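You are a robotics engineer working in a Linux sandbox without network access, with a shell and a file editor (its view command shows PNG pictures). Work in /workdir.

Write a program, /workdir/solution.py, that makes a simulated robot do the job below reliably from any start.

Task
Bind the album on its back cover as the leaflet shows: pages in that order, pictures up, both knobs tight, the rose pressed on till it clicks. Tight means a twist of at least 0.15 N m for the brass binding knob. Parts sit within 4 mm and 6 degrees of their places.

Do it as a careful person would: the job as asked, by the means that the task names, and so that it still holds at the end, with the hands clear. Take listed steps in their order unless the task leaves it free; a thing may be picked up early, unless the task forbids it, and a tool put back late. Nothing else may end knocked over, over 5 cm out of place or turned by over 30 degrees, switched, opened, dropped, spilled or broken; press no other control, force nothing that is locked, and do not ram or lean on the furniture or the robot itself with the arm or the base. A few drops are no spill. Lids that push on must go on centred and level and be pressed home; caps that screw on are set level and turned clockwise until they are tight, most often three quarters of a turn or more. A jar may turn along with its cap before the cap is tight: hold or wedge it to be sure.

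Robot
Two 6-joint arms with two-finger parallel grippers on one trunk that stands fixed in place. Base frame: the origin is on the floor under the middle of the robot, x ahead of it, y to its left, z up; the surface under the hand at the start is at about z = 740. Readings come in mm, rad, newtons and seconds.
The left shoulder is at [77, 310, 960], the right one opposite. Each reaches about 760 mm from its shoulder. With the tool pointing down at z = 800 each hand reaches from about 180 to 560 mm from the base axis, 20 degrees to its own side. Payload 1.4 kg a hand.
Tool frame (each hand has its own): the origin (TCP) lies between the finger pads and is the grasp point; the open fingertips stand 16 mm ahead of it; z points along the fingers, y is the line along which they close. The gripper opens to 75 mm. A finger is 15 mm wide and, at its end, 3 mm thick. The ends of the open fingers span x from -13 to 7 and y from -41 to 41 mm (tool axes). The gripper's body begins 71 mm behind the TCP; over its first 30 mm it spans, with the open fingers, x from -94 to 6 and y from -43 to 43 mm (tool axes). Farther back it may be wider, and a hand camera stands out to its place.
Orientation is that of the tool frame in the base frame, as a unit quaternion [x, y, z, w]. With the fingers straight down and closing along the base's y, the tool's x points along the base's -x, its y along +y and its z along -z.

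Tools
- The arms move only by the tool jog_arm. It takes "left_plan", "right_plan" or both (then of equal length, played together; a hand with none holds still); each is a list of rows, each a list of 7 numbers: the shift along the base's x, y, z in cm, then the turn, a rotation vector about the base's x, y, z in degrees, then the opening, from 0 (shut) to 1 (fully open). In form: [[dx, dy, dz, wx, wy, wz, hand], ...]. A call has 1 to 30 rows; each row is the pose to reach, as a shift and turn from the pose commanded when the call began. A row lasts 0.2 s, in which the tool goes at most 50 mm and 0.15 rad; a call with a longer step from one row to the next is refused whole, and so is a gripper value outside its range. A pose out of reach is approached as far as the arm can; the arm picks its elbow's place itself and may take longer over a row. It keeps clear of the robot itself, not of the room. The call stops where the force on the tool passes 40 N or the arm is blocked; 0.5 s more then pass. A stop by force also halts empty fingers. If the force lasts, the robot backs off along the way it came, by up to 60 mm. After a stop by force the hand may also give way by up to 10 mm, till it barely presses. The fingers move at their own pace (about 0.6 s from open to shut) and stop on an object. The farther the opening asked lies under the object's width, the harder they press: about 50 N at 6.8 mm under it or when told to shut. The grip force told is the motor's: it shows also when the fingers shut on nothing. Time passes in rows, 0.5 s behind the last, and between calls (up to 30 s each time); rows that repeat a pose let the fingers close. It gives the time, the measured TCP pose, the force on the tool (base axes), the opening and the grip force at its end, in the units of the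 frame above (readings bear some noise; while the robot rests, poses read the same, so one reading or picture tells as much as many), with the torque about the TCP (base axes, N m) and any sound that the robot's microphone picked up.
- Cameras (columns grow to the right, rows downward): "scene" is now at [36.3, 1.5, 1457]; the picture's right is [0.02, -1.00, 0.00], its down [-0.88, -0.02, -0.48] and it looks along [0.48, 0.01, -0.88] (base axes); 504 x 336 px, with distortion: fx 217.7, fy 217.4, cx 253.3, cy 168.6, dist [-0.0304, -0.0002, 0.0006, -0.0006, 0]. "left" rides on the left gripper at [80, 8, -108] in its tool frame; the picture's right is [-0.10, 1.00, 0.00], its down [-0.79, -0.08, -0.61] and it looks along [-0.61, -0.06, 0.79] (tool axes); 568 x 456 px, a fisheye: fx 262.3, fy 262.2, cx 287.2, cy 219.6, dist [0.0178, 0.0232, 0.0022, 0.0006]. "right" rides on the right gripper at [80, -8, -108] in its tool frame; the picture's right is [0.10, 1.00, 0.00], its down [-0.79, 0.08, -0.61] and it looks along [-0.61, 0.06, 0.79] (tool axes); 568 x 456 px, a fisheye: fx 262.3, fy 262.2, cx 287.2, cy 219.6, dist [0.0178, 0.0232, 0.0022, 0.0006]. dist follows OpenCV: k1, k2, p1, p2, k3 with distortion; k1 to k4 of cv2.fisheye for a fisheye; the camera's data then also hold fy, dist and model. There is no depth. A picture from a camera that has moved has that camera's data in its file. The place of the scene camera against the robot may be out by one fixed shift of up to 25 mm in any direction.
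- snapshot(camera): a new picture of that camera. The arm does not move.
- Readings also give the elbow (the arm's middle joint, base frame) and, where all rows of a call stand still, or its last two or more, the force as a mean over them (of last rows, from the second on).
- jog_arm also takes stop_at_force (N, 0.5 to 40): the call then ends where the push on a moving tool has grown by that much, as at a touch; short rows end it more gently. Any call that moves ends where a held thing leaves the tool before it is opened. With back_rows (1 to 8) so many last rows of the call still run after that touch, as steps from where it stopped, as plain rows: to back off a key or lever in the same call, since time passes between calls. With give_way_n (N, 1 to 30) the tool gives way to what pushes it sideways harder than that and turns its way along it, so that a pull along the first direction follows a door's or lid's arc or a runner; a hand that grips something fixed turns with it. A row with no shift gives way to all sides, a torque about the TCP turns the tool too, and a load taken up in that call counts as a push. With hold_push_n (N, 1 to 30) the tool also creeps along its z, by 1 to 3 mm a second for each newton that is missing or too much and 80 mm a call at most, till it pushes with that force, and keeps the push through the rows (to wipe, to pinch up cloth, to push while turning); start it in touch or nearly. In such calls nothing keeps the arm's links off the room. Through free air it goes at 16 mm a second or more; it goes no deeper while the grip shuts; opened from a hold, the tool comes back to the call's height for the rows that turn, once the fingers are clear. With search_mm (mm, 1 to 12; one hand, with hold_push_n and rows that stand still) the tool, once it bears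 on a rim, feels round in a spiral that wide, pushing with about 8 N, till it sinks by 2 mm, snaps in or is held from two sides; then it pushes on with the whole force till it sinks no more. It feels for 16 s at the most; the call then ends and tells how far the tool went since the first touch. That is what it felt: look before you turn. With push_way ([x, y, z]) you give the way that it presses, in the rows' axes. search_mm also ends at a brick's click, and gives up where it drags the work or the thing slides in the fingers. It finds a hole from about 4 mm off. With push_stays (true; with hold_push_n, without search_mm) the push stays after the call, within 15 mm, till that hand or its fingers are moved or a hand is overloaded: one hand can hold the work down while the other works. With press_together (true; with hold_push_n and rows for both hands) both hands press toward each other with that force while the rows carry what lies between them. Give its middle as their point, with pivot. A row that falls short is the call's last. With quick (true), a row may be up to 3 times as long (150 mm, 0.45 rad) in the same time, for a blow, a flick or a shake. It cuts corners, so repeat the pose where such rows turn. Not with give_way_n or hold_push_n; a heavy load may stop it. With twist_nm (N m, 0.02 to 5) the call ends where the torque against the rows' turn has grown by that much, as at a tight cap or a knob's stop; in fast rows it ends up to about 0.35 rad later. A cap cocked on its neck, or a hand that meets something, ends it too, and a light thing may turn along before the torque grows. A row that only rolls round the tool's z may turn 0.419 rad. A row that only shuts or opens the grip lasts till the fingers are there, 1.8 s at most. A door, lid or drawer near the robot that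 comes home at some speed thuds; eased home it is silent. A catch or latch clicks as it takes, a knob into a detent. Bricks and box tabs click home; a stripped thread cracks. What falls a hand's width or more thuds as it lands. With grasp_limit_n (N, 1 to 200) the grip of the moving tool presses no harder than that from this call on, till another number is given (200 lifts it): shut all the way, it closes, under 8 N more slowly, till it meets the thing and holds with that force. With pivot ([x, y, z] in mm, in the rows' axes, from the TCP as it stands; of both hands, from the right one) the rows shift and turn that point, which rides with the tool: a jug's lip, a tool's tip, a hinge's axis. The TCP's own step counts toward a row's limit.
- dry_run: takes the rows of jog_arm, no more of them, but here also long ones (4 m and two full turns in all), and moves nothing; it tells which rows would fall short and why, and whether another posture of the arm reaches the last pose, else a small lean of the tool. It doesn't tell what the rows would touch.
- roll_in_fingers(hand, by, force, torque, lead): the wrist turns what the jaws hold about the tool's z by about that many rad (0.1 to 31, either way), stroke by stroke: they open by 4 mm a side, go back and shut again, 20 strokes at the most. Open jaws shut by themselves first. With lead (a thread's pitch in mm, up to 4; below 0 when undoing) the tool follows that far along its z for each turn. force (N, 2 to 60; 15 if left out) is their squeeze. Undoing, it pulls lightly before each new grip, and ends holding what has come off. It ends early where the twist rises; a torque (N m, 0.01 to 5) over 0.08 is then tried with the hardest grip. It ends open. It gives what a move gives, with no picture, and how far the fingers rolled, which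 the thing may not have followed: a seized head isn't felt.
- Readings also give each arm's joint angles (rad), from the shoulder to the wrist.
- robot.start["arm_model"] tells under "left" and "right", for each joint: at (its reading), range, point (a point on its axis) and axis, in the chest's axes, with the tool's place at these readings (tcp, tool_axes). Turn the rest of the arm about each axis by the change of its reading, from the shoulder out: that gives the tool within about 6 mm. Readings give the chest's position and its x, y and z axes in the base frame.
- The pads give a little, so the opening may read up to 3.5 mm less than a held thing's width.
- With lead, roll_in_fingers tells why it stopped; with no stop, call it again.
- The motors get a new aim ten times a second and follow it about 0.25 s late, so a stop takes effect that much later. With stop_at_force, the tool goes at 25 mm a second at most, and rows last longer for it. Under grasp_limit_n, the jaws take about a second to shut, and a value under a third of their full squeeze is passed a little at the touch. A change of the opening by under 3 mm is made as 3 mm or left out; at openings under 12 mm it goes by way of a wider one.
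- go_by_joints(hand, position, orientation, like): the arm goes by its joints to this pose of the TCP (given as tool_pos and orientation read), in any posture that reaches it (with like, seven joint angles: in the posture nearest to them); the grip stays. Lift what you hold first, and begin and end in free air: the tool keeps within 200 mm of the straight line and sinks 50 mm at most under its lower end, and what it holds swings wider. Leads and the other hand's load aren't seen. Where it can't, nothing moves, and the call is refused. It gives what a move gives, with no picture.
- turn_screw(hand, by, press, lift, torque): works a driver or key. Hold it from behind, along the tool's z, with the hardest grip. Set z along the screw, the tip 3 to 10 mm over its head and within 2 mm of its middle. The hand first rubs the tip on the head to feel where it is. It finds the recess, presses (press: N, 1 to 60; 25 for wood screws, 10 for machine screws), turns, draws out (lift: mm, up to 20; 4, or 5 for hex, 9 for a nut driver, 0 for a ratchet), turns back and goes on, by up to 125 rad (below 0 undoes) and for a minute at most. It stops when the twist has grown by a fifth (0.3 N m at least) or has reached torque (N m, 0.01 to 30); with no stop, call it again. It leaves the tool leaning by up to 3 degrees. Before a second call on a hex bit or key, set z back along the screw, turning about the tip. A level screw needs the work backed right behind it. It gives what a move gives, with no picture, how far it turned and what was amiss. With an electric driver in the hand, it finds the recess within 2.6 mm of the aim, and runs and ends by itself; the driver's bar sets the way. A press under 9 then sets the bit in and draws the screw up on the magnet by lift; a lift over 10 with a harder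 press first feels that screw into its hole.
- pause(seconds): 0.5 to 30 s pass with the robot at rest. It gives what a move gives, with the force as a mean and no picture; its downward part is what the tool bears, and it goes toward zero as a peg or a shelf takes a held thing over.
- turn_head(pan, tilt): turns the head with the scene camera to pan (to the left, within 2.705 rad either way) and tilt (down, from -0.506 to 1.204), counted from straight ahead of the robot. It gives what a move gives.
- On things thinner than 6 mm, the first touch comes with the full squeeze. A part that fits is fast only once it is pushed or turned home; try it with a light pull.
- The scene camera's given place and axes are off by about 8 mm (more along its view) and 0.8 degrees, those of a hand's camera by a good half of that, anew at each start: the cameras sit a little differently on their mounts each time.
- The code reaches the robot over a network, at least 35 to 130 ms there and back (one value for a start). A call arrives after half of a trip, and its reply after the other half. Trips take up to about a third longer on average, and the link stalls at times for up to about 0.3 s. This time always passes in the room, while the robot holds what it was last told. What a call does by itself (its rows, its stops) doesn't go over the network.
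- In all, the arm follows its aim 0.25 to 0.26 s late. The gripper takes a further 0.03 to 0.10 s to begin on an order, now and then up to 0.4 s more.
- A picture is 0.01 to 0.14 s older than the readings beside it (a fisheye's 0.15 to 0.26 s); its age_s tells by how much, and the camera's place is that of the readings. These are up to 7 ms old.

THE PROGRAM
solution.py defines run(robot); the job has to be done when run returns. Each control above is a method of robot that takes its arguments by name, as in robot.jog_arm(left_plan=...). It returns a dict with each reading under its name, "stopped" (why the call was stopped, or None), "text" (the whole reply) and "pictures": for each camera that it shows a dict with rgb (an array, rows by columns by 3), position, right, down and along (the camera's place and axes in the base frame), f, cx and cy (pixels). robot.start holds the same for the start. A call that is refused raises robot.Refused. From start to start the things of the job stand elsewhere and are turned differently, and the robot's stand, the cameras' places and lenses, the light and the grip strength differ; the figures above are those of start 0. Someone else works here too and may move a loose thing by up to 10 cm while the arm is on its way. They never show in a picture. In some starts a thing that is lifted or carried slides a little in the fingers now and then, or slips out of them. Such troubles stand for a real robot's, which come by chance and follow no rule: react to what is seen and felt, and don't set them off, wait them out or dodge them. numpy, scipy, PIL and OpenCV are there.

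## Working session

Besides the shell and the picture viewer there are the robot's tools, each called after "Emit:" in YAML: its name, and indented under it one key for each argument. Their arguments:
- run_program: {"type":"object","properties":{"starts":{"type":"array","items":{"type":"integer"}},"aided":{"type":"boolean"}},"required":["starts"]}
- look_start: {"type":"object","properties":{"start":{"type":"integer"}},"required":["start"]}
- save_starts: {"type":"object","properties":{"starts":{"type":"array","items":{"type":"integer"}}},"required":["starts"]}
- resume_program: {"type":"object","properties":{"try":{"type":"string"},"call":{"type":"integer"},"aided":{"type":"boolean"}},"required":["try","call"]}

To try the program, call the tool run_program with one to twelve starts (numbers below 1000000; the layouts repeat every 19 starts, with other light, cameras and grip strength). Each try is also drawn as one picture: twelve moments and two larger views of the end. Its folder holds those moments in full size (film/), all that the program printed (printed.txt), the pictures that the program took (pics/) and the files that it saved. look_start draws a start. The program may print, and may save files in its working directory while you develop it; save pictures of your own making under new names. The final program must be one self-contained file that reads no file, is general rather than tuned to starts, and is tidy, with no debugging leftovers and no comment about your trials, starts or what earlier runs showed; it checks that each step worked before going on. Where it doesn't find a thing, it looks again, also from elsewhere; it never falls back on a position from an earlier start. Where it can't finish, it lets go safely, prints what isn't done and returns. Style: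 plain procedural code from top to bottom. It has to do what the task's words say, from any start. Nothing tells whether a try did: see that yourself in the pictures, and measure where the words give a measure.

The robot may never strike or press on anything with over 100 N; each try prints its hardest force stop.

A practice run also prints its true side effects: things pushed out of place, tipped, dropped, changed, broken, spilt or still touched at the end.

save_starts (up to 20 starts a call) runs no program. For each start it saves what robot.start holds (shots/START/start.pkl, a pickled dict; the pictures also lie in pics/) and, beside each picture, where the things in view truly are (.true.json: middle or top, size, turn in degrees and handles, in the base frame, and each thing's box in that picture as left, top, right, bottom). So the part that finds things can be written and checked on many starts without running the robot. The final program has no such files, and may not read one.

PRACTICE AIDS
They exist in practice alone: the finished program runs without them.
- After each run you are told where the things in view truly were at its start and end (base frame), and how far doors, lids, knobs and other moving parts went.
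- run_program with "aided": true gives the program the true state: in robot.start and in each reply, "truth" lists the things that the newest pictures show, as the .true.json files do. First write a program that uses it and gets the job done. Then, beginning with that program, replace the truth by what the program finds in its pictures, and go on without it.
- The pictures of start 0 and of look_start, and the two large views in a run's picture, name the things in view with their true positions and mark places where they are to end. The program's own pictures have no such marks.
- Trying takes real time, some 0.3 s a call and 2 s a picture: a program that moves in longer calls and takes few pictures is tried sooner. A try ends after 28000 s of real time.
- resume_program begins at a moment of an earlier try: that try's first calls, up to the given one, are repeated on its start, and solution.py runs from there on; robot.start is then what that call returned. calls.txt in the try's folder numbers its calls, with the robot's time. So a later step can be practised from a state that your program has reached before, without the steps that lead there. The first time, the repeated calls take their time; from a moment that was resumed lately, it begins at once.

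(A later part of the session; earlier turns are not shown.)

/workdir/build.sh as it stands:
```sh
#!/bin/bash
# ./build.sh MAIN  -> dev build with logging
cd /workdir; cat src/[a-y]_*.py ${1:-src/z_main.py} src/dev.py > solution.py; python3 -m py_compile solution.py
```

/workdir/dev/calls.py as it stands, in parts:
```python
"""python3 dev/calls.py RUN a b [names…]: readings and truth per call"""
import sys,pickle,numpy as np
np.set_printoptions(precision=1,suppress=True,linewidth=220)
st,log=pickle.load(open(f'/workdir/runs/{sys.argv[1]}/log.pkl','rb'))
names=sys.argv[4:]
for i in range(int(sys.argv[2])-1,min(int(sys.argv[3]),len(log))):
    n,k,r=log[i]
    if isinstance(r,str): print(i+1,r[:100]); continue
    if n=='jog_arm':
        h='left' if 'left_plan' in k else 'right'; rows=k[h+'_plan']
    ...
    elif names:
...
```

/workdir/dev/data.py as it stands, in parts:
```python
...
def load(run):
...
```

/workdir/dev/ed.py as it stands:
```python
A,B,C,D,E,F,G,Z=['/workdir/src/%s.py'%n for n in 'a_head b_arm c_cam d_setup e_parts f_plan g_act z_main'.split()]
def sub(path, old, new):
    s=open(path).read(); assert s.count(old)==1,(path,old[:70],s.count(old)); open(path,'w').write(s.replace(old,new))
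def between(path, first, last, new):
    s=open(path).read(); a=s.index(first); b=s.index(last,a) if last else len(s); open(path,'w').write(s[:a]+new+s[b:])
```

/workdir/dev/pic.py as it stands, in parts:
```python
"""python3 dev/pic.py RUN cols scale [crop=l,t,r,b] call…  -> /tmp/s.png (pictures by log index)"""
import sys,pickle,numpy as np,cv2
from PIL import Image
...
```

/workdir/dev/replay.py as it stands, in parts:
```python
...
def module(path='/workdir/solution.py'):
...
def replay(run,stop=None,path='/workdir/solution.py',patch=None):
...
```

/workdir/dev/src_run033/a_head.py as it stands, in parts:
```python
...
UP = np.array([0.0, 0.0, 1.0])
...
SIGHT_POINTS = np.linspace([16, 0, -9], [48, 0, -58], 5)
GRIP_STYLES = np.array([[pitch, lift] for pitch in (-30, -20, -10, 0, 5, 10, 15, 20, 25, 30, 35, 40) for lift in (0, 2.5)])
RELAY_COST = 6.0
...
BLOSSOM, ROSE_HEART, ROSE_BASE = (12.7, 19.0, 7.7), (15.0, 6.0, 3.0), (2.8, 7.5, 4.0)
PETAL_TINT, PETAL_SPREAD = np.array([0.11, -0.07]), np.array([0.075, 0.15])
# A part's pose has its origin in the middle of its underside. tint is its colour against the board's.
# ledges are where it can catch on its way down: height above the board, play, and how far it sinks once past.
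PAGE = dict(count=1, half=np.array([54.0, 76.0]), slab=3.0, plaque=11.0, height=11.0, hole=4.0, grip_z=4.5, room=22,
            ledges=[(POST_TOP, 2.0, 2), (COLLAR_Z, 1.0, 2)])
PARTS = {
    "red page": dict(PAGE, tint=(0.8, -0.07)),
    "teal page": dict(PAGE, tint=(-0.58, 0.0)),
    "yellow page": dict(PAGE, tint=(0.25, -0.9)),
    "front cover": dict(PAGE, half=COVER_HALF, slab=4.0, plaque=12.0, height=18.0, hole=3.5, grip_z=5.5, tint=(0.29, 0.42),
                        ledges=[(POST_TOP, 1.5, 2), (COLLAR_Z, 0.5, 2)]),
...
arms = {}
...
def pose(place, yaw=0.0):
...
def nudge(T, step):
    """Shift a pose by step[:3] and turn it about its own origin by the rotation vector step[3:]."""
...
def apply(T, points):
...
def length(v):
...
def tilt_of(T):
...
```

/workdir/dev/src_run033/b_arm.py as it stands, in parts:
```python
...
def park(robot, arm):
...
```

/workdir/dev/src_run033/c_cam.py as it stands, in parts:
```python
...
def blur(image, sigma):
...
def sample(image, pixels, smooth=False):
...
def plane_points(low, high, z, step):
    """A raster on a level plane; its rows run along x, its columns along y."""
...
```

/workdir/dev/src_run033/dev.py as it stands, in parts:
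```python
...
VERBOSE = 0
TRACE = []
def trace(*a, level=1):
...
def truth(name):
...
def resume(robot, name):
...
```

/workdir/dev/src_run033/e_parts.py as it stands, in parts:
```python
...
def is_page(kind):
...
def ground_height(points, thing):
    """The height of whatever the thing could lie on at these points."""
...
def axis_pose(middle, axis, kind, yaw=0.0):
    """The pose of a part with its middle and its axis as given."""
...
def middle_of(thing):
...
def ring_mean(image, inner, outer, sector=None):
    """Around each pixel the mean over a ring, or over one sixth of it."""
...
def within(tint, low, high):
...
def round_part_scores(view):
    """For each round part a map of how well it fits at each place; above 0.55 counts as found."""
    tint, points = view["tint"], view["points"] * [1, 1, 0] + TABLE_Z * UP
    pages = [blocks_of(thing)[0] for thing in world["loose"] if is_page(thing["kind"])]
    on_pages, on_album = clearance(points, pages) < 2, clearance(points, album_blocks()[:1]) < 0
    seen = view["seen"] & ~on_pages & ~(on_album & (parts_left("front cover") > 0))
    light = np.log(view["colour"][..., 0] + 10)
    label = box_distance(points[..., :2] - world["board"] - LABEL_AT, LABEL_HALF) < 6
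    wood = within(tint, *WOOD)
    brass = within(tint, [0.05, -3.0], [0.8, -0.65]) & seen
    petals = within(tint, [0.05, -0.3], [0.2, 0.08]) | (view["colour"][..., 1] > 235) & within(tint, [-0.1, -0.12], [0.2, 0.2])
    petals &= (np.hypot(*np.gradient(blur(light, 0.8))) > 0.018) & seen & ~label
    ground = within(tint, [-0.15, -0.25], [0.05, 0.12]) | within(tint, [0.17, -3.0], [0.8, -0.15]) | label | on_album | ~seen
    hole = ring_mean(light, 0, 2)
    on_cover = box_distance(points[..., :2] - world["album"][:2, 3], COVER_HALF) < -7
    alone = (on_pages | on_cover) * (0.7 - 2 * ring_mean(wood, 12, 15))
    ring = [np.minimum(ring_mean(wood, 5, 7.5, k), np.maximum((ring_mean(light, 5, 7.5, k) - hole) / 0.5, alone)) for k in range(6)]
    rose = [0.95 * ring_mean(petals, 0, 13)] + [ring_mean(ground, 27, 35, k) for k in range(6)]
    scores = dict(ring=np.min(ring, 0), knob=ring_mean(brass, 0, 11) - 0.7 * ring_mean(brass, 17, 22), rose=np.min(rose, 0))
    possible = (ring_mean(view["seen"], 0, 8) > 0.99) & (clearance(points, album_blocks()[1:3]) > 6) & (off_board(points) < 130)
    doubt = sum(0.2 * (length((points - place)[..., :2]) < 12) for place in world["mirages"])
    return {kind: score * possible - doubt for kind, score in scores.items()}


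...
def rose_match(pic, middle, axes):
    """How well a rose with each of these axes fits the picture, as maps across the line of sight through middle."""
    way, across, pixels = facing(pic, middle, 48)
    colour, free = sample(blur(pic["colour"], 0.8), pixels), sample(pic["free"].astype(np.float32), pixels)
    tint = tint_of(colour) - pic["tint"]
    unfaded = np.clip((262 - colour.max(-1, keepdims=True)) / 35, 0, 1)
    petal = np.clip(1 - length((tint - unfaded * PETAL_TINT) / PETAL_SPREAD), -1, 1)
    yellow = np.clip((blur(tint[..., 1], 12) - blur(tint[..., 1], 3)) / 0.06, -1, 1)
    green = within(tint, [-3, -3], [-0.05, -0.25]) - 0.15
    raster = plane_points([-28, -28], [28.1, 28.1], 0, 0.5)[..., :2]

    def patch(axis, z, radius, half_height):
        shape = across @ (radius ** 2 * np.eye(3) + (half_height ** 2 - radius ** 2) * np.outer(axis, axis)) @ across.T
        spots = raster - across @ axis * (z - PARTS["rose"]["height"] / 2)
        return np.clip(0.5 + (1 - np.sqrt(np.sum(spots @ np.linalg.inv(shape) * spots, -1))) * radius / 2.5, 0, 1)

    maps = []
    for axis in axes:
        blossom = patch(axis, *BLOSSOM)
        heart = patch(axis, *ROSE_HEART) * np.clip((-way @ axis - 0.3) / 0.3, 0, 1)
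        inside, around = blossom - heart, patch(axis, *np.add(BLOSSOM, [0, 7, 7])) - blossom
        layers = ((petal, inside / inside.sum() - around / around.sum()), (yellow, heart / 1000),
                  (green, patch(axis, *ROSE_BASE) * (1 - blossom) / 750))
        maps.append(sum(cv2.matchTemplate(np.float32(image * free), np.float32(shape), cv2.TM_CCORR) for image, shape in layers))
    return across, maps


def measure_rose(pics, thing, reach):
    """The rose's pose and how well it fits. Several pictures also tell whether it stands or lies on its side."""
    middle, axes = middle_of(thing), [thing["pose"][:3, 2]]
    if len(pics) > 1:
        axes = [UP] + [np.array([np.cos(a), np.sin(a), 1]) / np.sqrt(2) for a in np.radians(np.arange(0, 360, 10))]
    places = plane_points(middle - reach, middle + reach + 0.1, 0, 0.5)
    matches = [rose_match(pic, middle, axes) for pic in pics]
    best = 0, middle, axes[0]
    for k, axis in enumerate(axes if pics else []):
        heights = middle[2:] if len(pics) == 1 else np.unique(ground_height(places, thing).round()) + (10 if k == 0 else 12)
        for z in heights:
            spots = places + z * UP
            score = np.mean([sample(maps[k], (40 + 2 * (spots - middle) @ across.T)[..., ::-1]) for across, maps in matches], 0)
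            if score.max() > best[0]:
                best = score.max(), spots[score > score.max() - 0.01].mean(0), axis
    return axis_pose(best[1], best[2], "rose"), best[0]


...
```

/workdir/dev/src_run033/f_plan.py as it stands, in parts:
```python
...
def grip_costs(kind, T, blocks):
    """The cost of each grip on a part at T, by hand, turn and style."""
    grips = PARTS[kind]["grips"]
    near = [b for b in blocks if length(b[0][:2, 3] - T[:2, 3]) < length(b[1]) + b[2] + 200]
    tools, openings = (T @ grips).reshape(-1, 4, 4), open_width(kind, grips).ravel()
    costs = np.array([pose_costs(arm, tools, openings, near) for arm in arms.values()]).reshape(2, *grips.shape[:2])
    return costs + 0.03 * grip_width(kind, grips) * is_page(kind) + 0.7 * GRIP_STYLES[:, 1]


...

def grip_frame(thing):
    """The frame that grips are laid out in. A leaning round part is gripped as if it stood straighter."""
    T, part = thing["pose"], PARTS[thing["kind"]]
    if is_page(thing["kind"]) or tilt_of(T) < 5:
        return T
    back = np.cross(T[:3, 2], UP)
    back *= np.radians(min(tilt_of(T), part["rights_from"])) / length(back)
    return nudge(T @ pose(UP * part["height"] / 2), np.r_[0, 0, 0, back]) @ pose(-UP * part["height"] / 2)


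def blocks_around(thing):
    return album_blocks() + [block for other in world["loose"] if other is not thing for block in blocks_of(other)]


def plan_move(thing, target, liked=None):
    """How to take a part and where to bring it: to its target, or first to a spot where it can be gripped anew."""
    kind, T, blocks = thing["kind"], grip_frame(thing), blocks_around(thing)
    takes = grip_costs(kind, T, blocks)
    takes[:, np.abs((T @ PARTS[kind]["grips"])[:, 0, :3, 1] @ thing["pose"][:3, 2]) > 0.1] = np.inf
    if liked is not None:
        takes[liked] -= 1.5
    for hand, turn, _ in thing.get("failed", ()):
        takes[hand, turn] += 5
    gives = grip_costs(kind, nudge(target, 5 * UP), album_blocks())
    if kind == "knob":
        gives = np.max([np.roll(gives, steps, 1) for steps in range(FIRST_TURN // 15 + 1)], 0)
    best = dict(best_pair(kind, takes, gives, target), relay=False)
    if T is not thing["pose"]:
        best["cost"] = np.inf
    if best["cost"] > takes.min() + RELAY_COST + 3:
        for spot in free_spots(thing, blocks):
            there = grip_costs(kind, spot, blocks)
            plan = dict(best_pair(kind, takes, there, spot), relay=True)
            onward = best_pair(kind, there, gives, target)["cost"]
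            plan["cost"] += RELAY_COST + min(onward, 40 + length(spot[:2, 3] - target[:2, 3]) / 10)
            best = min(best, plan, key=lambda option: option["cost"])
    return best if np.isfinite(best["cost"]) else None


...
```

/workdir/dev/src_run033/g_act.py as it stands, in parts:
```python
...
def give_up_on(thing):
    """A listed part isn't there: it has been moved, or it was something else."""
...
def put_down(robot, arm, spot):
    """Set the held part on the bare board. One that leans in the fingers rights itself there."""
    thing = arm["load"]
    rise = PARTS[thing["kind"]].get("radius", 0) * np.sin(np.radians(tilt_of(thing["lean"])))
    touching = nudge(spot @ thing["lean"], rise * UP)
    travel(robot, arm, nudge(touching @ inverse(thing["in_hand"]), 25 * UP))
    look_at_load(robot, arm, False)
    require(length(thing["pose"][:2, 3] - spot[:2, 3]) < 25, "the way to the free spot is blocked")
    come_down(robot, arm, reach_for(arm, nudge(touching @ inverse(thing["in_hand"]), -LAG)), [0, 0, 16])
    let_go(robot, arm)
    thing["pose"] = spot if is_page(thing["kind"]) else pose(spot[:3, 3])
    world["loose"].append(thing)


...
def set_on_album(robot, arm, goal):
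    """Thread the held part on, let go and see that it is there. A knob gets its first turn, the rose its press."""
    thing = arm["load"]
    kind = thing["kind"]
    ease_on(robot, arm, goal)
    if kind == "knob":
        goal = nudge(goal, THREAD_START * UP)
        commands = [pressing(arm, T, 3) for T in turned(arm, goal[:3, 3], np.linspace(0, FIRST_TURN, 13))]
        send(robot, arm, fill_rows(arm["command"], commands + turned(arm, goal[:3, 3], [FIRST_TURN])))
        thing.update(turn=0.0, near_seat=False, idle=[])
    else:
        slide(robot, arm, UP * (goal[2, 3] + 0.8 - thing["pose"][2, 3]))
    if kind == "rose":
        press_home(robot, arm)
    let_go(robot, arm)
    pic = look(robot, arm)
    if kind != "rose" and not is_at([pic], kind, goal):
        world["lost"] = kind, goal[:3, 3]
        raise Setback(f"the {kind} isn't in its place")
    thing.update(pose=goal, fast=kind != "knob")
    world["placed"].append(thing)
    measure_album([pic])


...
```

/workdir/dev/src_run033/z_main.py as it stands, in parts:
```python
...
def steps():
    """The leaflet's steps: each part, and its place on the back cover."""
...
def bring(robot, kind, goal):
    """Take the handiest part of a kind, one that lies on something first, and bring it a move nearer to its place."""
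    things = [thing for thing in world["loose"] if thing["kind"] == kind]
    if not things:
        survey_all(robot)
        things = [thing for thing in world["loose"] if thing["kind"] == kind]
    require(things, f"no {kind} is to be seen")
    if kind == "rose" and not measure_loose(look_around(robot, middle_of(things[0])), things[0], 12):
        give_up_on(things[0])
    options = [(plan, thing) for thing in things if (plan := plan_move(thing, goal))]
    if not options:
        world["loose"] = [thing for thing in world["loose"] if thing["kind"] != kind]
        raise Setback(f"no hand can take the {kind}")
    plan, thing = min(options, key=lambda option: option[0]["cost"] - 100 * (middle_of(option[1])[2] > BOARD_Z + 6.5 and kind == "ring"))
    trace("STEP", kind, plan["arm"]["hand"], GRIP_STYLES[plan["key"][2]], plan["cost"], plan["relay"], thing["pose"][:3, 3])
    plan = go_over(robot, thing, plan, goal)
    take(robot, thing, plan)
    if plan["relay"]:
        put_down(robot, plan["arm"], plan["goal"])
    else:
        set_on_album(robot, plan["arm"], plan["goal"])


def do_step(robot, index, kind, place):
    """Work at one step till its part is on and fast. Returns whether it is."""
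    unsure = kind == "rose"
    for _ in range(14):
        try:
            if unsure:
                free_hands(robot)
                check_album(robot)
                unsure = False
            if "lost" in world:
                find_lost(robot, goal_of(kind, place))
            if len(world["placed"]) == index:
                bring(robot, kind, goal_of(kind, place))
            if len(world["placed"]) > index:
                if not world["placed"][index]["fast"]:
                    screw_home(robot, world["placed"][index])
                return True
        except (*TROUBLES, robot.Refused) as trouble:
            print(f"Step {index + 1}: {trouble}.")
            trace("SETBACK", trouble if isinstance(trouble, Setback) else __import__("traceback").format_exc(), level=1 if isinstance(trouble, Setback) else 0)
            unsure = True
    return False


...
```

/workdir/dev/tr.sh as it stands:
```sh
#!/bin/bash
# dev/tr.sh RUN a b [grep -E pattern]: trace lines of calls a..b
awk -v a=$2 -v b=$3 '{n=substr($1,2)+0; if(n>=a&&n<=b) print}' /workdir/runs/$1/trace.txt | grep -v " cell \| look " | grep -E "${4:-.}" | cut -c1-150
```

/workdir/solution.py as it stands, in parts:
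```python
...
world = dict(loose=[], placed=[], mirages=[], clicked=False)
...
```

```bash
cd /workdir; python3 dev/pic.py 033_start106 5 3 crop=230,90,350,240 752 754 757 759 746; cp /tmp/s.png /tmp/s1.png;  dev/tr.sh 033_start106 759 900 "SETBACK|STEP|measured|held|shut" | head -40; cat dev/state.py; sed -n 1,60p dev/replay.py
```

```text
[759 1317s] held rose [0.11 1.68 0.  ] [0.68, 0.69, 0.56]
[760 1319s] STOPPED stopped in row 3 (left hand): the held thing left the tool; the commanded pose is now the 
[760 1319s] SETBACK the rose slipped out of the fingers
[791 1416s] measured rose [507.09 134.42 806.93] 0.0 45.0 0.0
[791 1416s] SETBACK the rose isn't where it was
[807 1458s] measured rose [503.31 135.45 800.93] -5.57 45.0 0.0
[815 1481s] measured rose [500.02 135.78 800.93] -2.89 45.0 0.0
[815 1481s] SETBACK the rose isn't where it was
[831 1524s] measured rose [505.89 135.   806.93] 4.0 45.0 0.0
[839 1547s] measured rose [462.24 -46.55 748.  ] 0.0 0.0 0.95
[839 1547s] STEP rose left [20.  0.] 1.0 False [462.24 -46.55 748.  ]
[843 1562s] measured rose [458.41 -42.71 748.  ] 0.0 0.0 0.89
[845 1564s] measured rose [456.61 -41.81 748.  ] 0.0 0.0 0.92
[848 1567s] shut [ 0.17  0.9  -1.72 -0.15  0.08  0.09] [-0.13 -0.12  0.82] 33.7
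[850 1569s] held rose [-0.68  1.34  0.  ] [0.68, 0.7, 0.57]
[852 1576s] held rose [-2.46  1.96  0.  ] [0.48, 0.43, 0.46]
[854 1578s] held rose [-1.25  3.14  0.  ] [0.53, 0.27, 0.4]
[856 1580s] held rose [-0.58  3.    0.  ] [0.56, 0.27, 0.38]
[858 1582s] held rose [-0.04  3.07 -0.  ] [0.55, 0.26, 0.34]
[860 1584s] held rose [1.   3.25 0.  ] [0.5, 0.24, 0.3]
[862 1585s] held rose [ 1.21  3.19 -0.  ] [0.48, 0.25, 0.3]
[864 1587s] held rose [1.31 2.93 0.  ] [0.46, 0.27, 0.31]
[866 1588s] held rose [1.25 3.   0.  ] [0.47, 0.26, 0.31]
[868 1590s] held rose [1.   3.15 0.  ] [0.5, 0.23, 0.32]
[870 1592s] held rose [1.35 3.   0.  ] [0.47, 0.25, 0.3]
[872 1593s] held rose [1.16 3.09 0.  ] [0.51, 0.22, 0.33]
[874 1595s] held rose [ 1.26  3.18 -0.  ] [0.48, 0.25, 0.33]
[876 1596s] held rose [ 0.75  3.25 -0.  ] [0.53, 0.22, 0.34]
[878 1598s] held rose [ 0.37  3.17 -0.  ] [0.54, 0.22, 0.36]
[880 1599s] held rose [ 1.71  3.29 -0.  ] [0.49, 0.22, 0.4]
[882 1601s] held rose [ 1.94  3.41 -0.  ] [0.47, 0.23, 0.42]
[884 1602s] held rose [ 2.56  3.19 -0.  ] [0.44, 0.28, 0.41]
[886 1604s] held rose [2.62 3.   0.  ] [0.44, 0.27, 0.44]
[888 1606s] held rose [ 1.87  3.67 -0.  ] [0.47, 0.17, 0.45]
[890 1607s] held rose [ 1.84  3.59 -0.  ] [0.45, 0.2, 0.44]
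[892 1609s] held rose [2.21 3.55 0.  ] [0.43, 0.23, 0.43]
[894 1610s] held rose [ 1.71  3.56 -0.  ] [0.45, 0.16, 0.44]
[896 1612s] held rose [1.66 3.59 0.  ] [0.47, 0.15, 0.44]
[898 1614s] held rose [ 1.5   3.75 -0.  ] [0.5, 0.14, 0.44]
[900 1615s] held rose [1.81 3.86 0.  ] [0.46, 0.15, 0.41]
"""python3 dev/state.py RUN CALL -> dev/state.pkl with arms/world of that run at that call"""
import sys,pickle,io,contextlib
sys.path.insert(0,'/workdir/dev')
from replay import *
def state(run,call,keep=None):
    def patch(m):
        if keep is not None:
            f=m.look
            def look(robot,arm):
                p=f(robot,arm); p['call']=len(m.LOG); p['load']=dict(arm['load']) if arm['load'] else None; p['width']=arm['width']; keep.append(p); return p
            m.look=look
    with contextlib.redirect_stdout(io.StringIO()):
        m,r=replay(run,call,f'/workdir/runs/{run}/solution.py',patch)
    return m
if __name__=='__main__':
    m=state(sys.argv[1],int(sys.argv[2]))
    pickle.dump((m.arms,m.world),open(f'/workdir/dev/state_{sys.argv[1]}_{sys.argv[2]}.pkl','wb'))
    print({h:(a['load'] or {}).get('kind') for h,a in m.arms.items()},[t['kind'] for t in m.world['placed']])
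import pickle, runpy, types, sys, numpy as np
class Done(BaseException): pass
class Replay:
    is_replay=True
    class Refused(Exception): pass
    def __init__(s,run,stop=None):
        s.start,s.log=pickle.load(open(f'/workdir/runs/{run}/log.pkl','rb')); s.i=0; s.stop=stop
    def __getattr__(s,name):
        def call(**k):
            if s.i>=len(s.log) or s.i==s.stop: raise Done()
            n,kk,r=s.log[s.i]
            if n!=name: print('diverged at',s.i,n,name); raise Done()
            s.i+=1
            if isinstance(r,str): raise s.Refused(r)
            return r
        return call
def module(path='/workdir/solution.py'):
    m=types.ModuleType('sol'); exec(compile(open(path).read(),path,'exec'),m.__dict__); return m
def replay(run,stop=None,path='/workdir/solution.py',patch=None):
    m=module(path); r=Replay(run,stop)
    if patch: patch(m)
    try: m.run(r)
    except Done: pass
    return m,r
```

View /tmp/s1.png

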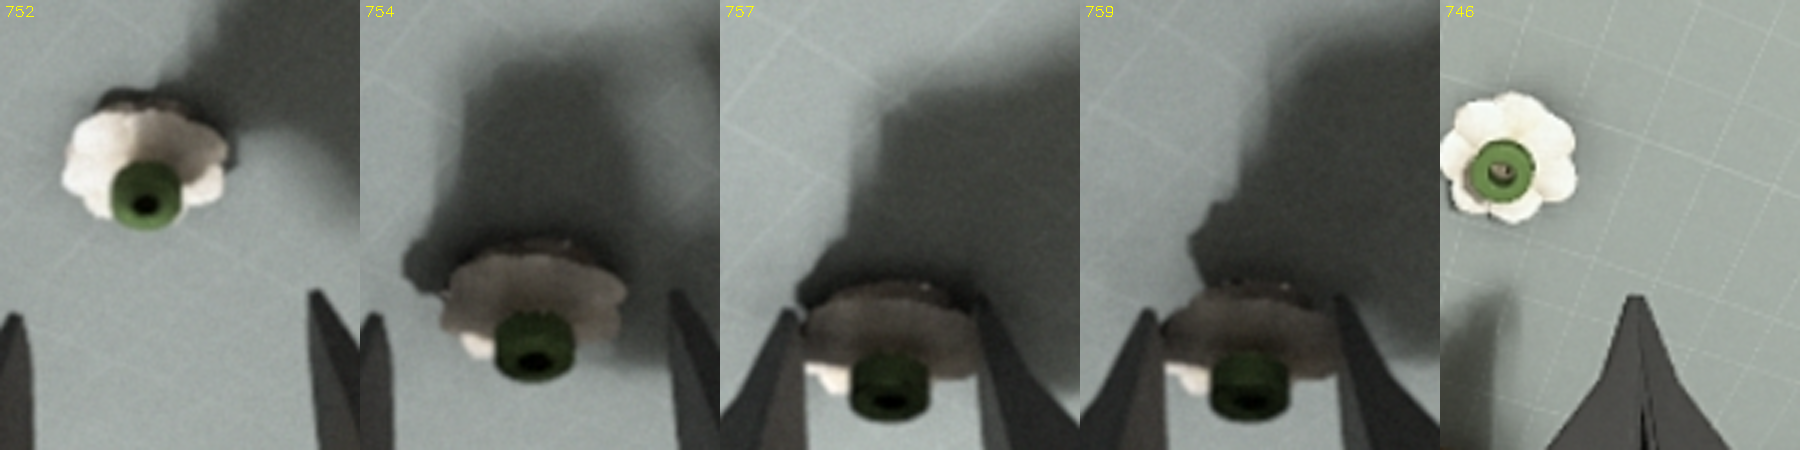

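```bash
cd /workdir; for r in 030_start19 030_start24 031_start42 031_start43; do for c in $(grep "passed its limit" runs/$r/trace.txt | sed 's/^\[\([0-9]*\) .*/\1/'); do echo "== $r $c $(awk -v b=$c '{n=substr($1,2)+0; if(n<=b && /STEP|strokes/) l=$0} END{print l}' runs/$r/trace.txt | cut -c1-70)"; python3 dev/calls.py $r $((c-1)) $((c+1)) | cut -c1-170; done; done; grep -il "hardest" runs/033_start104/* runs/033_start105/* 2>/dev/null; tail -3 runs/033_start104/calls.txt
```

```text
== 030_start19 200 [177 240s] STEP ring left [5. 0.] 0.53 False [520.28 172.39 748.  ]
199 l 2 rows to [0. 0. 0. 0. 0. 0.] op 32 | at [413.4  57.  783.5] w 31.8 0.0 F [-0.2  0.2  1.1] Mz 0.0   
200 l 4 rows to [ 0.  0. 45.  0.  0.  0.] op 32 | at [414.7  52.1 786.9] w 31.8 0.1 F [-1.5  0.9  0.2] Mz -0.01 stopped in row 2 (left hand): the force on the tool passed
== 030_start24 634 [628 1068s] STEP rose right [15.  0.] 2.03 False [ 459.45 -345.81  748
633 r 1 rows to [-2.4  2.  -4.8 -0.3  0.3  0.3] op 55 | at [ 462.3 -337.   768.1] w 54.6 0.1 F [ 0.4 -0.1  1.4] Mz 0.04   
634 r 2 rows to [0. 0. 0. 0. 0. 0.] op 0 | at [ 469.7 -339.5  778.4] w 11.4 58.7 F [-0.1 -0.3  1.3] Mz 0.02 stopped in row 2 (right hand): the force on the tool passed   
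== 031_start42 334 [328 484s] STEP front cover right [15.  0.] 3.68 False [ 396.  -214.5 
333 r 1 rows to [-1.7  2.  -3.7 -0.7  0.1  0.2] op 72 | at [ 393.3 -243.9  769.3] w 71.6 0.0 F [-1.2 -1.   2.8] Mz 0.03   
334 r 2 rows to [0. 0. 0. 0. 0. 0.] op 0 | at [ 394.1 -243.4  770.7] w 49.0 51.6 F [-0.8 -0.5  0.2] Mz -0.01 stopped in row 1 (right hand): the force on the tool passed  
== 031_start43 403 [326 473s] STEP knob left [20.  0.] 2.6 False [522.97 500.34 748.  ]
402 l 8 rows to [ 22.9 -27.3 -18.3  -5.9  -4.6  -1.7] op 0 | at [304.9 117.2 805.5] w 23.2 58.9 F [-5.7  9.1 34.9] Mz -0.06   
403 l 7 rows to [-14.1  16.5 -15.2   4.    2.1  -0.5] op 0 | at [305.1 116.8 809.3] w 23.2 59.5 F [-0.4 -0.1  0.7] Mz 0.02 stopped in row 7 (left hand): the force on the 
== 031_start43 405 [326 473s] STEP knob left [20.  0.] 2.6 False [522.97 500.34 748.  ]
405 l 7 rows to [-15.7  15.9 -46.1   4.6   2.8   0.5] op 0 | at [305.  116.8 808.9] w 23.2 58.9 F [-0.5 -0.5  0.1] Mz 0.0 stopped in row 7 (left hand): the force on the t
406 l 2 rows to [0. 0. 0. 0. 0. 0.] op 40 | at [304.4 117.7 807.6] w 40.2 0.2 F [0.6 0.2 0. ] Mz 0.03   
runs/033_start104/log.pkl
runs/033_start105/log.pkl
673 1118.4 s jog_arm
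674 1120.2 s jog_arm
675 1122.0 s jog_arm
```

```bash
cd /workdir; python3 dev/pic.py 033_start104 4 2.5 crop=200,90,380,260 186 190 301 305; cp /tmp/s.png /tmp/s1.png; (time python3 dev/state.py 033_start106 748) 2>&1 | tail -5
```

```text
{'left': None, 'right': None} ['red page', 'ring', 'ring', 'teal page', 'ring', 'ring', 'yellow page', 'ring', 'ring', 'front cover', 'knob', 'knob']

real	1m41.653s
user	2m43.186s
sys	0m1.722s
```

View /tmp/s1.png

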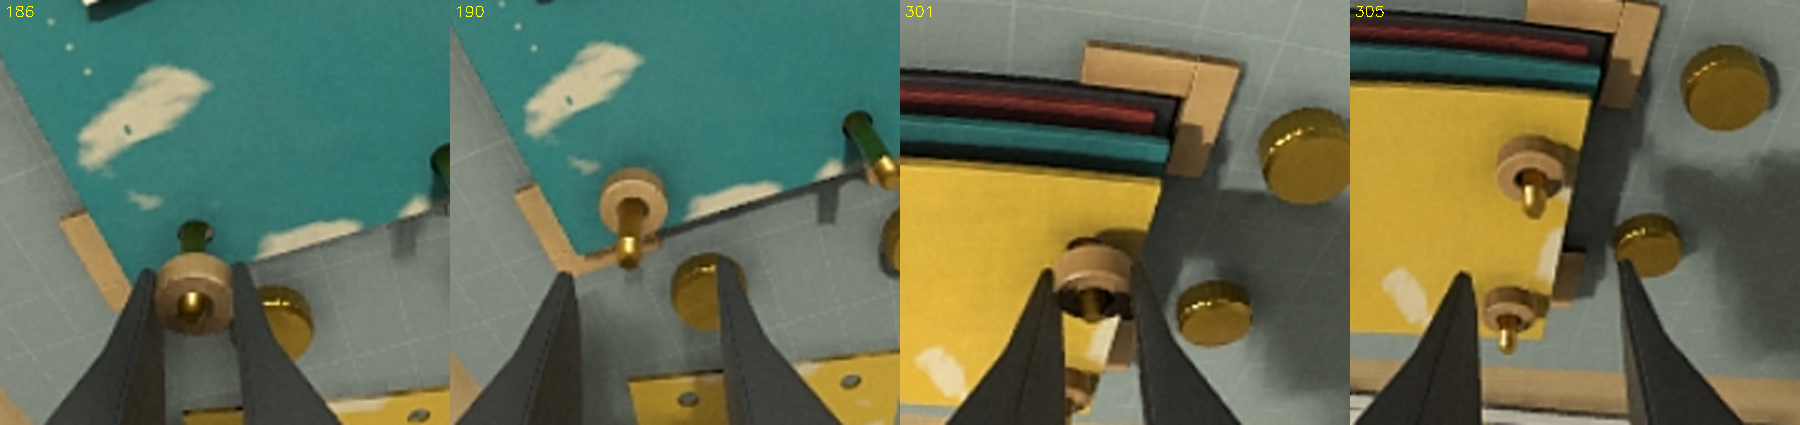

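```bash
cd /workdir; python3 - <<'E'
import pickle
for run in ('033_start104','033_start105'):
    st,log=pickle.load(open(f'runs/{run}/log.pkl','rb'))
    print([l for l in log[-1][2]['text'].split('\n') if 'hardest' in l])
    del st,log
E
python3 - <<'E'
import re,glob,numpy as np
rows={}
for f in glob.glob('/workdir/runs/03[23]*/trace.txt'):
    kind=None
    for l in open(f):
        m=re.search(r'STEP (.*?) (left|right) ',l)
        if m: kind=m.group(1); kind='page' if 'page' in kind or 'cover' in kind else kind
        m=re.search(r'\] shut \[(.*?)\] \[(.*?)\]',l)
        if m: rows.setdefault(kind,[]).append([float(x) for x in (m.group(1)+' '+m.group(2)).split()])
for k,v in rows.items():
    v=np.array(v); print(k,len(v),'dz pct',np.percentile(v[:,2],[2,10,50,90,98]).round(2),'Fz',np.percentile(v[:,8],[10,50,90,98]).round(1))
E
```

```text
['stops so far: 2, the hardest at 40 N']
['stops so far: 1, the hardest at 40 N']
page 105 dz pct [-0.97 -0.3   0.16  0.49  0.78] Fz [0.6 1.2 2.  2.8]
ring 149 dz pct [-1.   -0.87 -0.34  0.08  0.46] Fz [0.2 0.7 1.5 2.2]
knob 57 dz pct [-1.82 -1.6  -1.14 -0.31  0.65] Fz [-0.   0.4  1.1  1.4]
rose 38 dz pct [-3.35 -2.24 -1.36  0.31  1.48] Fz [0.2 0.6 1.2 3.4]
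```

```bash
cd /workdir/dev
cat > roses.py <<'E'
"""python3 roses.py RUN.. -> roses_RUN.pkl: every rose measurement of the run"""
import sys,pickle,io,contextlib,copy
sys.path.insert(0,'/workdir/dev')
from replay import *
for run in sys.argv[1:]:
    out=[]
    def slim(p): return {k:v for k,v in p.items() if k not in ('colour','grey','edges')}
    def patch(m):
        f=m.measure_loose; g=m.rose_has_slid; h=m.notice_parts
        def measure_loose(pics,thing,*a):
            before=thing['pose'].copy(); w=copy.deepcopy(m.world) if thing['kind']=='rose' else None
            r=f(pics,thing,*a)
            if thing['kind']=='rose': out.append(dict(what='loose',call=len(m.LOG),pics=[slim(p) for p in pics],before=before,after=thing['pose'].copy(),args=a,found=r,world=w))
            return r
        n=[0]
        def rose_has_slid(pic,T):
            r=g(pic,T); n[0]+=1
            if n[0]<14: out.append(dict(what='held',call=len(m.LOG),pics=[slim(pic)],before=T.copy(),found=r,world=copy.deepcopy(m.world)))
            return r
        def notice_parts(pics,middle,reach):
            out.append(dict(what='notice',call=len(m.LOG),pics=[slim(p) for p in pics],args=(middle,reach),world=copy.deepcopy(m.world)))
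            h(pics,middle,reach); out[-1]['after']=[(t['kind'],t['pose'].copy()) for t in m.world['loose']]
        m.measure_loose=measure_loose; m.rose_has_slid=rose_has_slid; m.notice_parts=notice_parts
    with contextlib.redirect_stdout(io.StringIO()) as s:
        m,r=replay(run,900,f'/workdir/runs/{run}/solution.py',patch)
    pickle.dump(out,open(f'/workdir/dev/roses_{run}.pkl','wb')); print(run,len(out),r.i,len(r.log),'diverged' in s.getvalue(),flush=True)
    del m,r,out
E
df -h /workdir | tail -1
export OMP_NUM_THREADS=1
(nohup sh -c 'for n in 106 100 101 102 103 104; do python3 roses.py 033_start$n; done' > /tmp/r1.txt 2>&1 &) ; (nohup sh -c 'for n in 107 105 108 109 110 111; do python3 roses.py 033_start$n; done' > /tmp/r2.txt 2>&1 &) ; sleep 1; echo ok
```

```text
/dev/vda        252G   18G   65G  22% /
ok
```

```bash
cd /workdir/dev; cat > e1.py <<'E'
from ed import *
sub(A,'''(-30, -20, -10, 0, 5, 10, 15, 20, 25, 30, 35, 40) for lift in (0, 2.5)])''','''(-30, -20, -10, *range(0, 45, 5), 50) for lift in (0, 2.5)])''')
sub(A,'''PETAL_TINT, PETAL_SPREAD''','''# The ways it can come to rest: tilt, height of its middle, and in how many directions.
ROSE_RESTS = (0, 10.0, 1), (45, 12.0, 36), (90, 17.0, 24), (179, 9.0, 1)
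LEAF_GREEN = [-3, -3], [-0.05, -0.25]
PETAL_TINT, PETAL_SPREAD''')
sub(A,'hole=4.0, grip_z=4.5','hole=4.0, grip_z=5.2')
sub(A,'hole=3.5, grip_z=5.5','hole=3.5, grip_z=6.2')
sub(E,'''within(tint, [-3, -3], [-0.05, -0.25]) - 0.15''','''within(tint, *LEAF_GREEN) - 0.15''')
between(E,'''        blossom = patch(axis, *BLOSSOM)''','''        maps.append''','''        blossom = patch(axis, *BLOSSOM)
        heart = patch(axis, *ROSE_HEART) * np.clip((-way @ axis - 0.3) / 0.3, 0, 1)
        base = patch(axis, *ROSE_BASE) * (1 - blossom * np.clip(1 - way @ axis / 0.3, 0, 1))
        inside, around = blossom * (1 - base) - heart, patch(axis, *np.add(BLOSSOM, [0, 7, 7])) - blossom
        layers = (petal, inside / inside.sum() - around / around.sum()), (yellow, heart / 1000), (green, base / 750)
''')
between(E,'def measure_rose','def measure_loose','''def leaning(tilt, direction):
    return Rotation.from_euler("yz", [tilt, direction], degrees=True).apply(UP)


def measure_rose(pics, thing, reach):
    """The rose's pose and how well it fits. Several pictures also tell in which way it rests."""
    middle = middle_of(thing)
    places = plane_points(middle - reach, middle + reach + 0.1, 0, 0.5)
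    guesses = [(thing["pose"][:3, 2], middle[2:])]
    if len(pics) > 1:
        grounds = np.unique(ground_height(places, thing).round())
        guesses = [(leaning(tilt, 360 * k / count), grounds + height) for tilt, height, count in ROSE_RESTS for k in range(count)]
    matches = [rose_match(pic, middle, [axis for axis, _ in guesses]) for pic in pics]
    best = 0, middle, UP
    for k, (axis, heights) in enumerate(guesses if pics else []):
        for z in heights:
            spots = places + z * UP
            score = np.mean([sample(maps[k], (40 + 2 * (spots - middle) @ across.T)[..., ::-1]) for across, maps in matches], 0)
            if score.max() > best[0]:
                best = score.max(), spots[score > score.max() - 0.01].mean(0), axis
    return axis_pose(best[1], best[2], "rose"), best[0]


''')
sub(E,'''    rose = [0.95 * ring_mean(petals, 0, 13)] + [ring_mean(ground, 27, 35, k) for k in range(6)]
''','''    rose = [0.95 * ring_mean(petals | within(tint, *LEAF_GREEN) & seen, 0, 13) - 0.15 * on_album]
    rose += [ring_mean(ground, 27, 35, k) for k in range(6)]
''')
sub(F,'''* is_page(kind) + 0.7 * GRIP_STYLES[:, 1]''','''* is_page(kind) + 0.7 * GRIP_STYLES[:, 1] + 20 * (GRIP_STYLES[:, 0] > 45)''')
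between(F,'def grip_frame','def blocks_around','''def grip_frame(thing):
    """The frame that grips are laid out in; it stands upright when the part is set down.

    A leaning round part is then left with a lean from which it rights itself. One that lies on its head gets up in stages.
    """
    T, part = thing["pose"], PARTS[thing["kind"]]
    if is_page(thing["kind"]) or tilt_of(T) < 5:
        return T
    lean = np.interp(tilt_of(T), [0, part["rights_from"], 45, 90, 180], [0, part["rights_from"], part["rights_from"], 45, 95])
    back = np.cross(T[:3, 2], UP)
    back *= np.radians(lean) / length(back)
    return nudge(T @ pose(UP * part["height"] / 2), np.r_[0, 0, 0, back]) @ pose(-UP * part["height"] / 2)


''')
between(F,'def plan_move','    if liked is not None','''def taking_costs(thing):
    """The cost of each grip on a loose part. The fingers have to close across its axis."""
    kind, T = thing["kind"], grip_frame(thing)
    costs = grip_costs(kind, T, blocks_around(thing))
    costs[:, np.abs((T @ PARTS[kind]["grips"])[:, 0, :3, 1] @ thing["pose"][:3, 2]) > 0.1] = np.inf
    return costs


def choose_way_over(thing):
    """A part that lies on its head can be turned over in any direction. Note the handiest as a slight lean."""
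    poses = [axis_pose(middle_of(thing), leaning(179, direction), thing["kind"]) for direction in range(0, 360, 15)]
    costs = []
    for thing["pose"] in poses:
        costs.append(taking_costs(thing).min())
    thing["pose"] = poses[np.argmin(costs)]


def plan_move(thing, target, liked=None):
    """How to take a part and where to bring it: to its target, or first to a spot where it can be gripped anew."""
    kind, blocks, takes = thing["kind"], blocks_around(thing), taking_costs(thing)
''')
sub(F,'''    if T is not thing["pose"]:
''','''    if grip_frame(thing) is not thing["pose"]:
''')
sub(G,'''    rise = PARTS[thing["kind"]].get("radius", 0) * np.sin(np.radians(tilt_of(thing["lean"])))
''','''    part, lean = PARTS[thing["kind"]], np.radians(tilt_of(thing["lean"]))
    rise = part.get("radius", 0) * np.sin(lean) + part["height"] / 2 * (abs(np.cos(lean)) - 1)
''')
sub(G,'goal[2, 3] + 0.8 - thing','goal[2, 3] + 1.3 - thing')
sub(Z,'''        give_up_on(things[0])
''','''        give_up_on(things[0])
    if tilt_of(things[0]["pose"]) > 135:
        choose_way_over(things[0])
''')
sub(Z,'range(14)','range(20)')
E
python3 e1.py && cd .. && ./build.sh && echo built; sleep 420; cat /tmp/r1.txt /tmp/r2.txt
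```

```text
built
033_start106 36 900 1559 False
033_start100 15 745 745 False
033_start101 9 636 636 False
033_start107 13 786 786 False
033_start105 11 655 655 False
033_start108 11 621 621 False
033_start109 9 612 612 False
```

```bash
cd /workdir/dev; cat > t70.py <<'E'
import sys,pickle,copy,time,numpy as np
from replay import module
m=module()
def fat(p):
    p=dict(p); p['colour']=p['rgb'].astype(np.float32); p['grey']=p['colour']@np.array([0.3,0.55,0.15],np.float32)
    p['edges']=m.blur(np.sqrt(p['colour']+2),0.6)@m.EDGE_CHANNELS; return p
def load(run): return pickle.load(open(f'roses_{run}.pkl','rb'))
def setw(r): m.world.clear(); m.world.update(copy.deepcopy(r['world']))
if __name__=='__main__':
  for run in sys.argv[1:]:
    held=[]
    for r in load(run):
        setw(r); pics=[fat(p) for p in r['pics']]
        if r['what']=='loose' and len(pics)>1:
            R=m.ROSE_RESTS; s=[]; t=time.time()
            for rest in R:
                m.ROSE_RESTS=(rest,); s.append(m.measure_rose(pics,dict(kind='rose',pose=r['before']),r['args'][0])[1])
            m.ROSE_RESTS=R; t=time.time()-t
            th=dict(kind='rose',pose=r['before'].copy()); f=m.measure_loose(pics,th,*r['args'])
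            print(run[-3:],r['call'],'old',r['found'],round(m.tilt_of(r['after'])),'new',f,round(m.tilt_of(th['pose'])),np.array(s),m.middle_of(th)-m.middle_of(dict(kind='rose',pose=r['after'])),'%.1fs'%t)
        elif r['what']=='loose':
            th=dict(kind='rose',pose=r['before'].copy()); f=m.measure_loose(pics,th,*r['args'])
            d=m.length(th['pose'][:3,3]-r['after'][:3,3])
            if d>0.3 or f!=r['found']: print('   single',r['call'],f,r['found'],d)
        elif r['what']=='held': held.append((int(r['found']),int(m.rose_has_slid(pics[0],r['before']))))
        elif r['what']=='notice':
            m.TRACE.clear(); m.notice_parts(pics,*r['args'])
            print('   notice',r['call'],[l.split('] ',1)[1] for l in m.TRACE if 'rose' in l],[T[:2,3].round() for k,T in r['after'] if k=='rose'],[t['pose'][:2,3].round() for t in m.world['loose'] if t['kind']=='rose'])
    if any(a!=b for a,b in held): print('   held',held)
E
sleep 200; cat /tmp/r1.txt /tmp/r2.txt | wc -l; OMP_NUM_THREADS=1 python3 t70.py 033_start106 033_start100 033_start101 033_start107
```

```text
12
   notice 33 ['rose [0.73] rest 0.48'] [array([ 411., -191.])] [array([ 411., -191.])]
   notice 120 ['rose [] rest 0.35'] [array([ 411., -191.])] [array([ 411., -191.])]
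   notice 275 ['rose [] rest 0.32'] [array([ 411., -191.])] [array([ 411., -191.])]
106 683 old True 0 new True 0 [1.28 1.   0.51 0.74] [0. 0. 0.] 1.1s
   notice 711 ['rose [0.73] rest 0.43'] [array([510., 111.])] [array([465., -40.])]
106 723 old False 0 new False 0 [0.49 0.52 0.53 0.32] [0. 0. 0.] 1.1s
106 739 old False 0 new False 0 [0.57 0.69 0.48 0.59] [0. 0. 0.] 1.1s
   notice 739 ['rose [0.86] rest 0.28'] [array([465., -37.])] [array([465., -39.])]
106 748 old True 0 new True 179 [0.99 0.75 0.75 1.42] [-0.54 -0.31 -1.  ] 1.0s
   notice 776 ['rose [0.56] rest 0.54'] [array([509., 134.])] [array([464., -40.])]
106 791 old False 18 new False 18 [0.56 0.67 0.39 0.5 ] [0. 0. 0.] 1.1s
106 807 old False 0 new False 0 [0.49 0.62 0.41 0.51] [0. 0. 0.] 1.1s
   notice 807 ['rose [0.58] rest 0.33'] [array([499., 131.])] [array([500., 131.])]
106 815 old False 15 new False 15 [0.55 0.65 0.44 0.56] [0. 0. 0.] 1.1s
106 831 old False 0 new False 0 [0.5  0.55 0.39 0.43] [0. 0. 0.] 1.1s
   notice 831 ['rose [0.89] rest 0.33'] [array([465., -37.])] [array([465., -38.])]
106 839 old True 0 new True 179 [0.95 0.74 0.73 1.38] [-0.96 -0.3  -1.  ] 1.0s
   notice 33 ['rose [0.85] rest 0.33'] [array([ 465., -333.])] [array([ 465., -332.])]
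100 688 old True 45 new True 45 [0.82 1.09 0.69 0.47] [0. 0. 0.] 1.1s
100 711 old True 0 new True 0 [1.27 1.05 0.53 0.72] [0. 0. 0.] 1.1s
   notice 33 ['rose [0.85] rest 0.47'] [array([ 594., -278.])] [array([ 594., -278.])]
101 608 old True 0 new True 0 [1.33 1.15 0.52 0.81] [0. 0. 0.] 1.1s
   notice 33 ['rose [0.88] rest 0.47'] [array([ 525., -184.])] [array([ 525., -184.])]
107 727 old True 0 new True 0 [1.26 1.03 0.52 0.79] [0. 0. 0.] 1.1s
107 757 old True 0 new True 0 [1.34 1.09 0.58 0.8 ] [0. 0. 0.] 1.1s
```

```bash
cd /workdir/dev; (OMP_NUM_THREADS=1 python3 t70.py 033_start10{2,3,4,5} > /tmp/a.txt &) ; OMP_NUM_THREADS=1 python3 t70.py 033_start10{8,9} 033_start11{0,1} > /tmp/b.txt; sleep 5; cat /tmp/a.txt /tmp/b.txt | cut -c1-130
cat > /workdir/dev/main_resume.py <<'E'
def run(robot):
    global VERBOSE
    resume(robot, STATE)
    for arm in arms.values(): arm["parked"] = False
    todo = list(steps())
    f = globals()["look_around"]
    def la(robot, place):
        pics = f(robot, place)
        trace("TRUTH", [(t["centre"], t["yaw"], t["tilt"]) for t in truth("rose")])
        return pics
    globals()["look_around"] = la
    print(do_step(robot, 12, *todo[12]))
    for arm in arms.values(): park(robot, arm)
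E
cd /workdir; (cat src/z_main.py; echo 'STATE="033_start106_748"'; cat dev/main_resume.py) > /tmp/main.py; ./build.sh /tmp/main.py
```

```text
   notice 33 ['rose [0.68] rest 0.32'] [array([ 404., -257.])] [array([ 404., -257.])]
   notice 414 ['rose [] rest 0.37'] [array([ 404., -257.])] [array([ 404., -257.])]
102 602 old True 0 new True 0 [1.24 1.02 0.49 0.71] [0. 0. 0.] 1.1s
   notice 33 ['rose [0.84] rest 0.34'] [array([ 384., -287.])] [array([ 384., -287.])]
103 565 old True 0 new True 0 [1.45 1.17 0.64 0.93] [0. 0. 0.] 1.0s
   notice 33 ['rose [0.92] rest 0.39'] [array([ 542., -118.])] [array([ 542., -118.])]
   notice 143 ['rose [] rest 0.32'] [array([ 542., -118.])] [array([ 542., -118.])]
104 647 old True 0 new True 0 [1.22 0.99 0.47 0.69] [0. 0. 0.] 1.0s
   notice 33 ['rose [0.89] rest 0.34'] [array([ 503., -314.])] [array([ 503., -314.])]
   notice 315 ['rose [] rest 0.49'] [array([ 503., -314.])] [array([ 503., -314.])]
105 626 old True 0 new True 0 [1.23 0.99 0.58 0.74] [0. 0. 0.] 1.1s
   notice 33 ['rose [0.89] rest 0.36'] [array([ 411., -263.])] [array([ 411., -263.])]
   notice 432 ['rose [] rest 0.19'] [array([ 411., -263.])] [array([ 411., -263.])]
108 591 old True 0 new True 0 [1.33 1.06 0.54 0.81] [0. 0. 0.] 1.1s
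   notice 35 ['rose [0.9] rest 0.29'] [array([ 422., -337.])] [array([ 422., -337.])]
109 585 old True 0 new True 0 [1.17 0.92 0.49 0.68] [0. 0. 0.] 1.1s
   notice 33 ['rose [0.86] rest 0.36'] [array([ 590., -338.])] [array([ 590., -338.])]
110 655 old True 0 new True 0 [1.31 1.2  0.55 0.8 ] [0. 0. 0.] 1.1s
   notice 33 ['rose [0.9] rest 0.4'] [array([ 454., -337.])] [array([ 454., -337.])]
111 609 old True 0 new True 0 [1.34 1.07 0.61 0.87] [0. 0. 0.] 1.0s
```

Emit:
resume_program:
  try: "033_start106"
  call: 748
  aided: true

```text
start 106: the program ran to its end; ended at 1570 s after 120 calls; force stops 0; side effects: none; picture: runs/034_start106/film.png
truly, at the start (base frame, mm): red album page middle [545.0, -70.0, 753.0], turned -90.0 degrees; wooden spacer ring middle [335.0, 125.0, 752.0], turned -53.0 degrees; wooden spacer ring middle [394.0, 249.0, 752.0], turned 126.0 degrees; teal album page middle [395.0, 370.0, 753.0], turned -90.0 degrees; wooden spacer ring middle [349.0, 222.0, 752.0], turned 14.0 degrees; wooden spacer ring middle [367.0, 35.0, 752.0], turned 33.0 degrees; yellow album page middle [545.0, 370.0, 753.0], turned -90.0 degrees; wooden spacer ring middle [496.0, 35.0, 752.0], turned 91.0 degrees; wooden spacer ring middle [434.0, 257.0, 752.0], turned 111.0 degrees; purple front cover middle [395.0, -70.0, 757.0], turned -90.0 degrees; brass binding knob middle [406.0, 551.0, 754.0], turned 85.0 degrees; brass binding knob middle [487.0, 553.0, 754.0], turned -86.0 degrees; white cover rose middle [408.0, -200.0, 758.0], turned -83.0 degrees; album project board middle [455.0, 150.0, 746.0], turned -90.0 degrees; back cover middle [500.0, 150.0, 772.0], turned -90.0 degrees
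truly, at the end (base frame, mm): red album page middle [500.0, 150.0, 757.0], turned -91.0 degrees; teal album page middle [500.0, 150.0, 768.0], turned -91.0 degrees; yellow album page middle [501.0, 150.0, 779.0], turned -91.0 degrees; purple front cover middle [500.0, 150.0, 794.0], turned -92.0 degrees; brass binding knob middle [533.0, 213.0, 795.0], turned 114.0 degrees; brass binding knob middle [469.0, 214.0, 795.0], turned -72.0 degrees; white cover rose middle [500.0, 125.0, 806.0], turned 53.0 degrees; album project board middle [455.0, 150.0, 746.0], turned -90.0 degrees; back cover middle [500.0, 150.0, 772.0], turned -91.0 degrees
Step 13: the rose isn't where it was.
True
```

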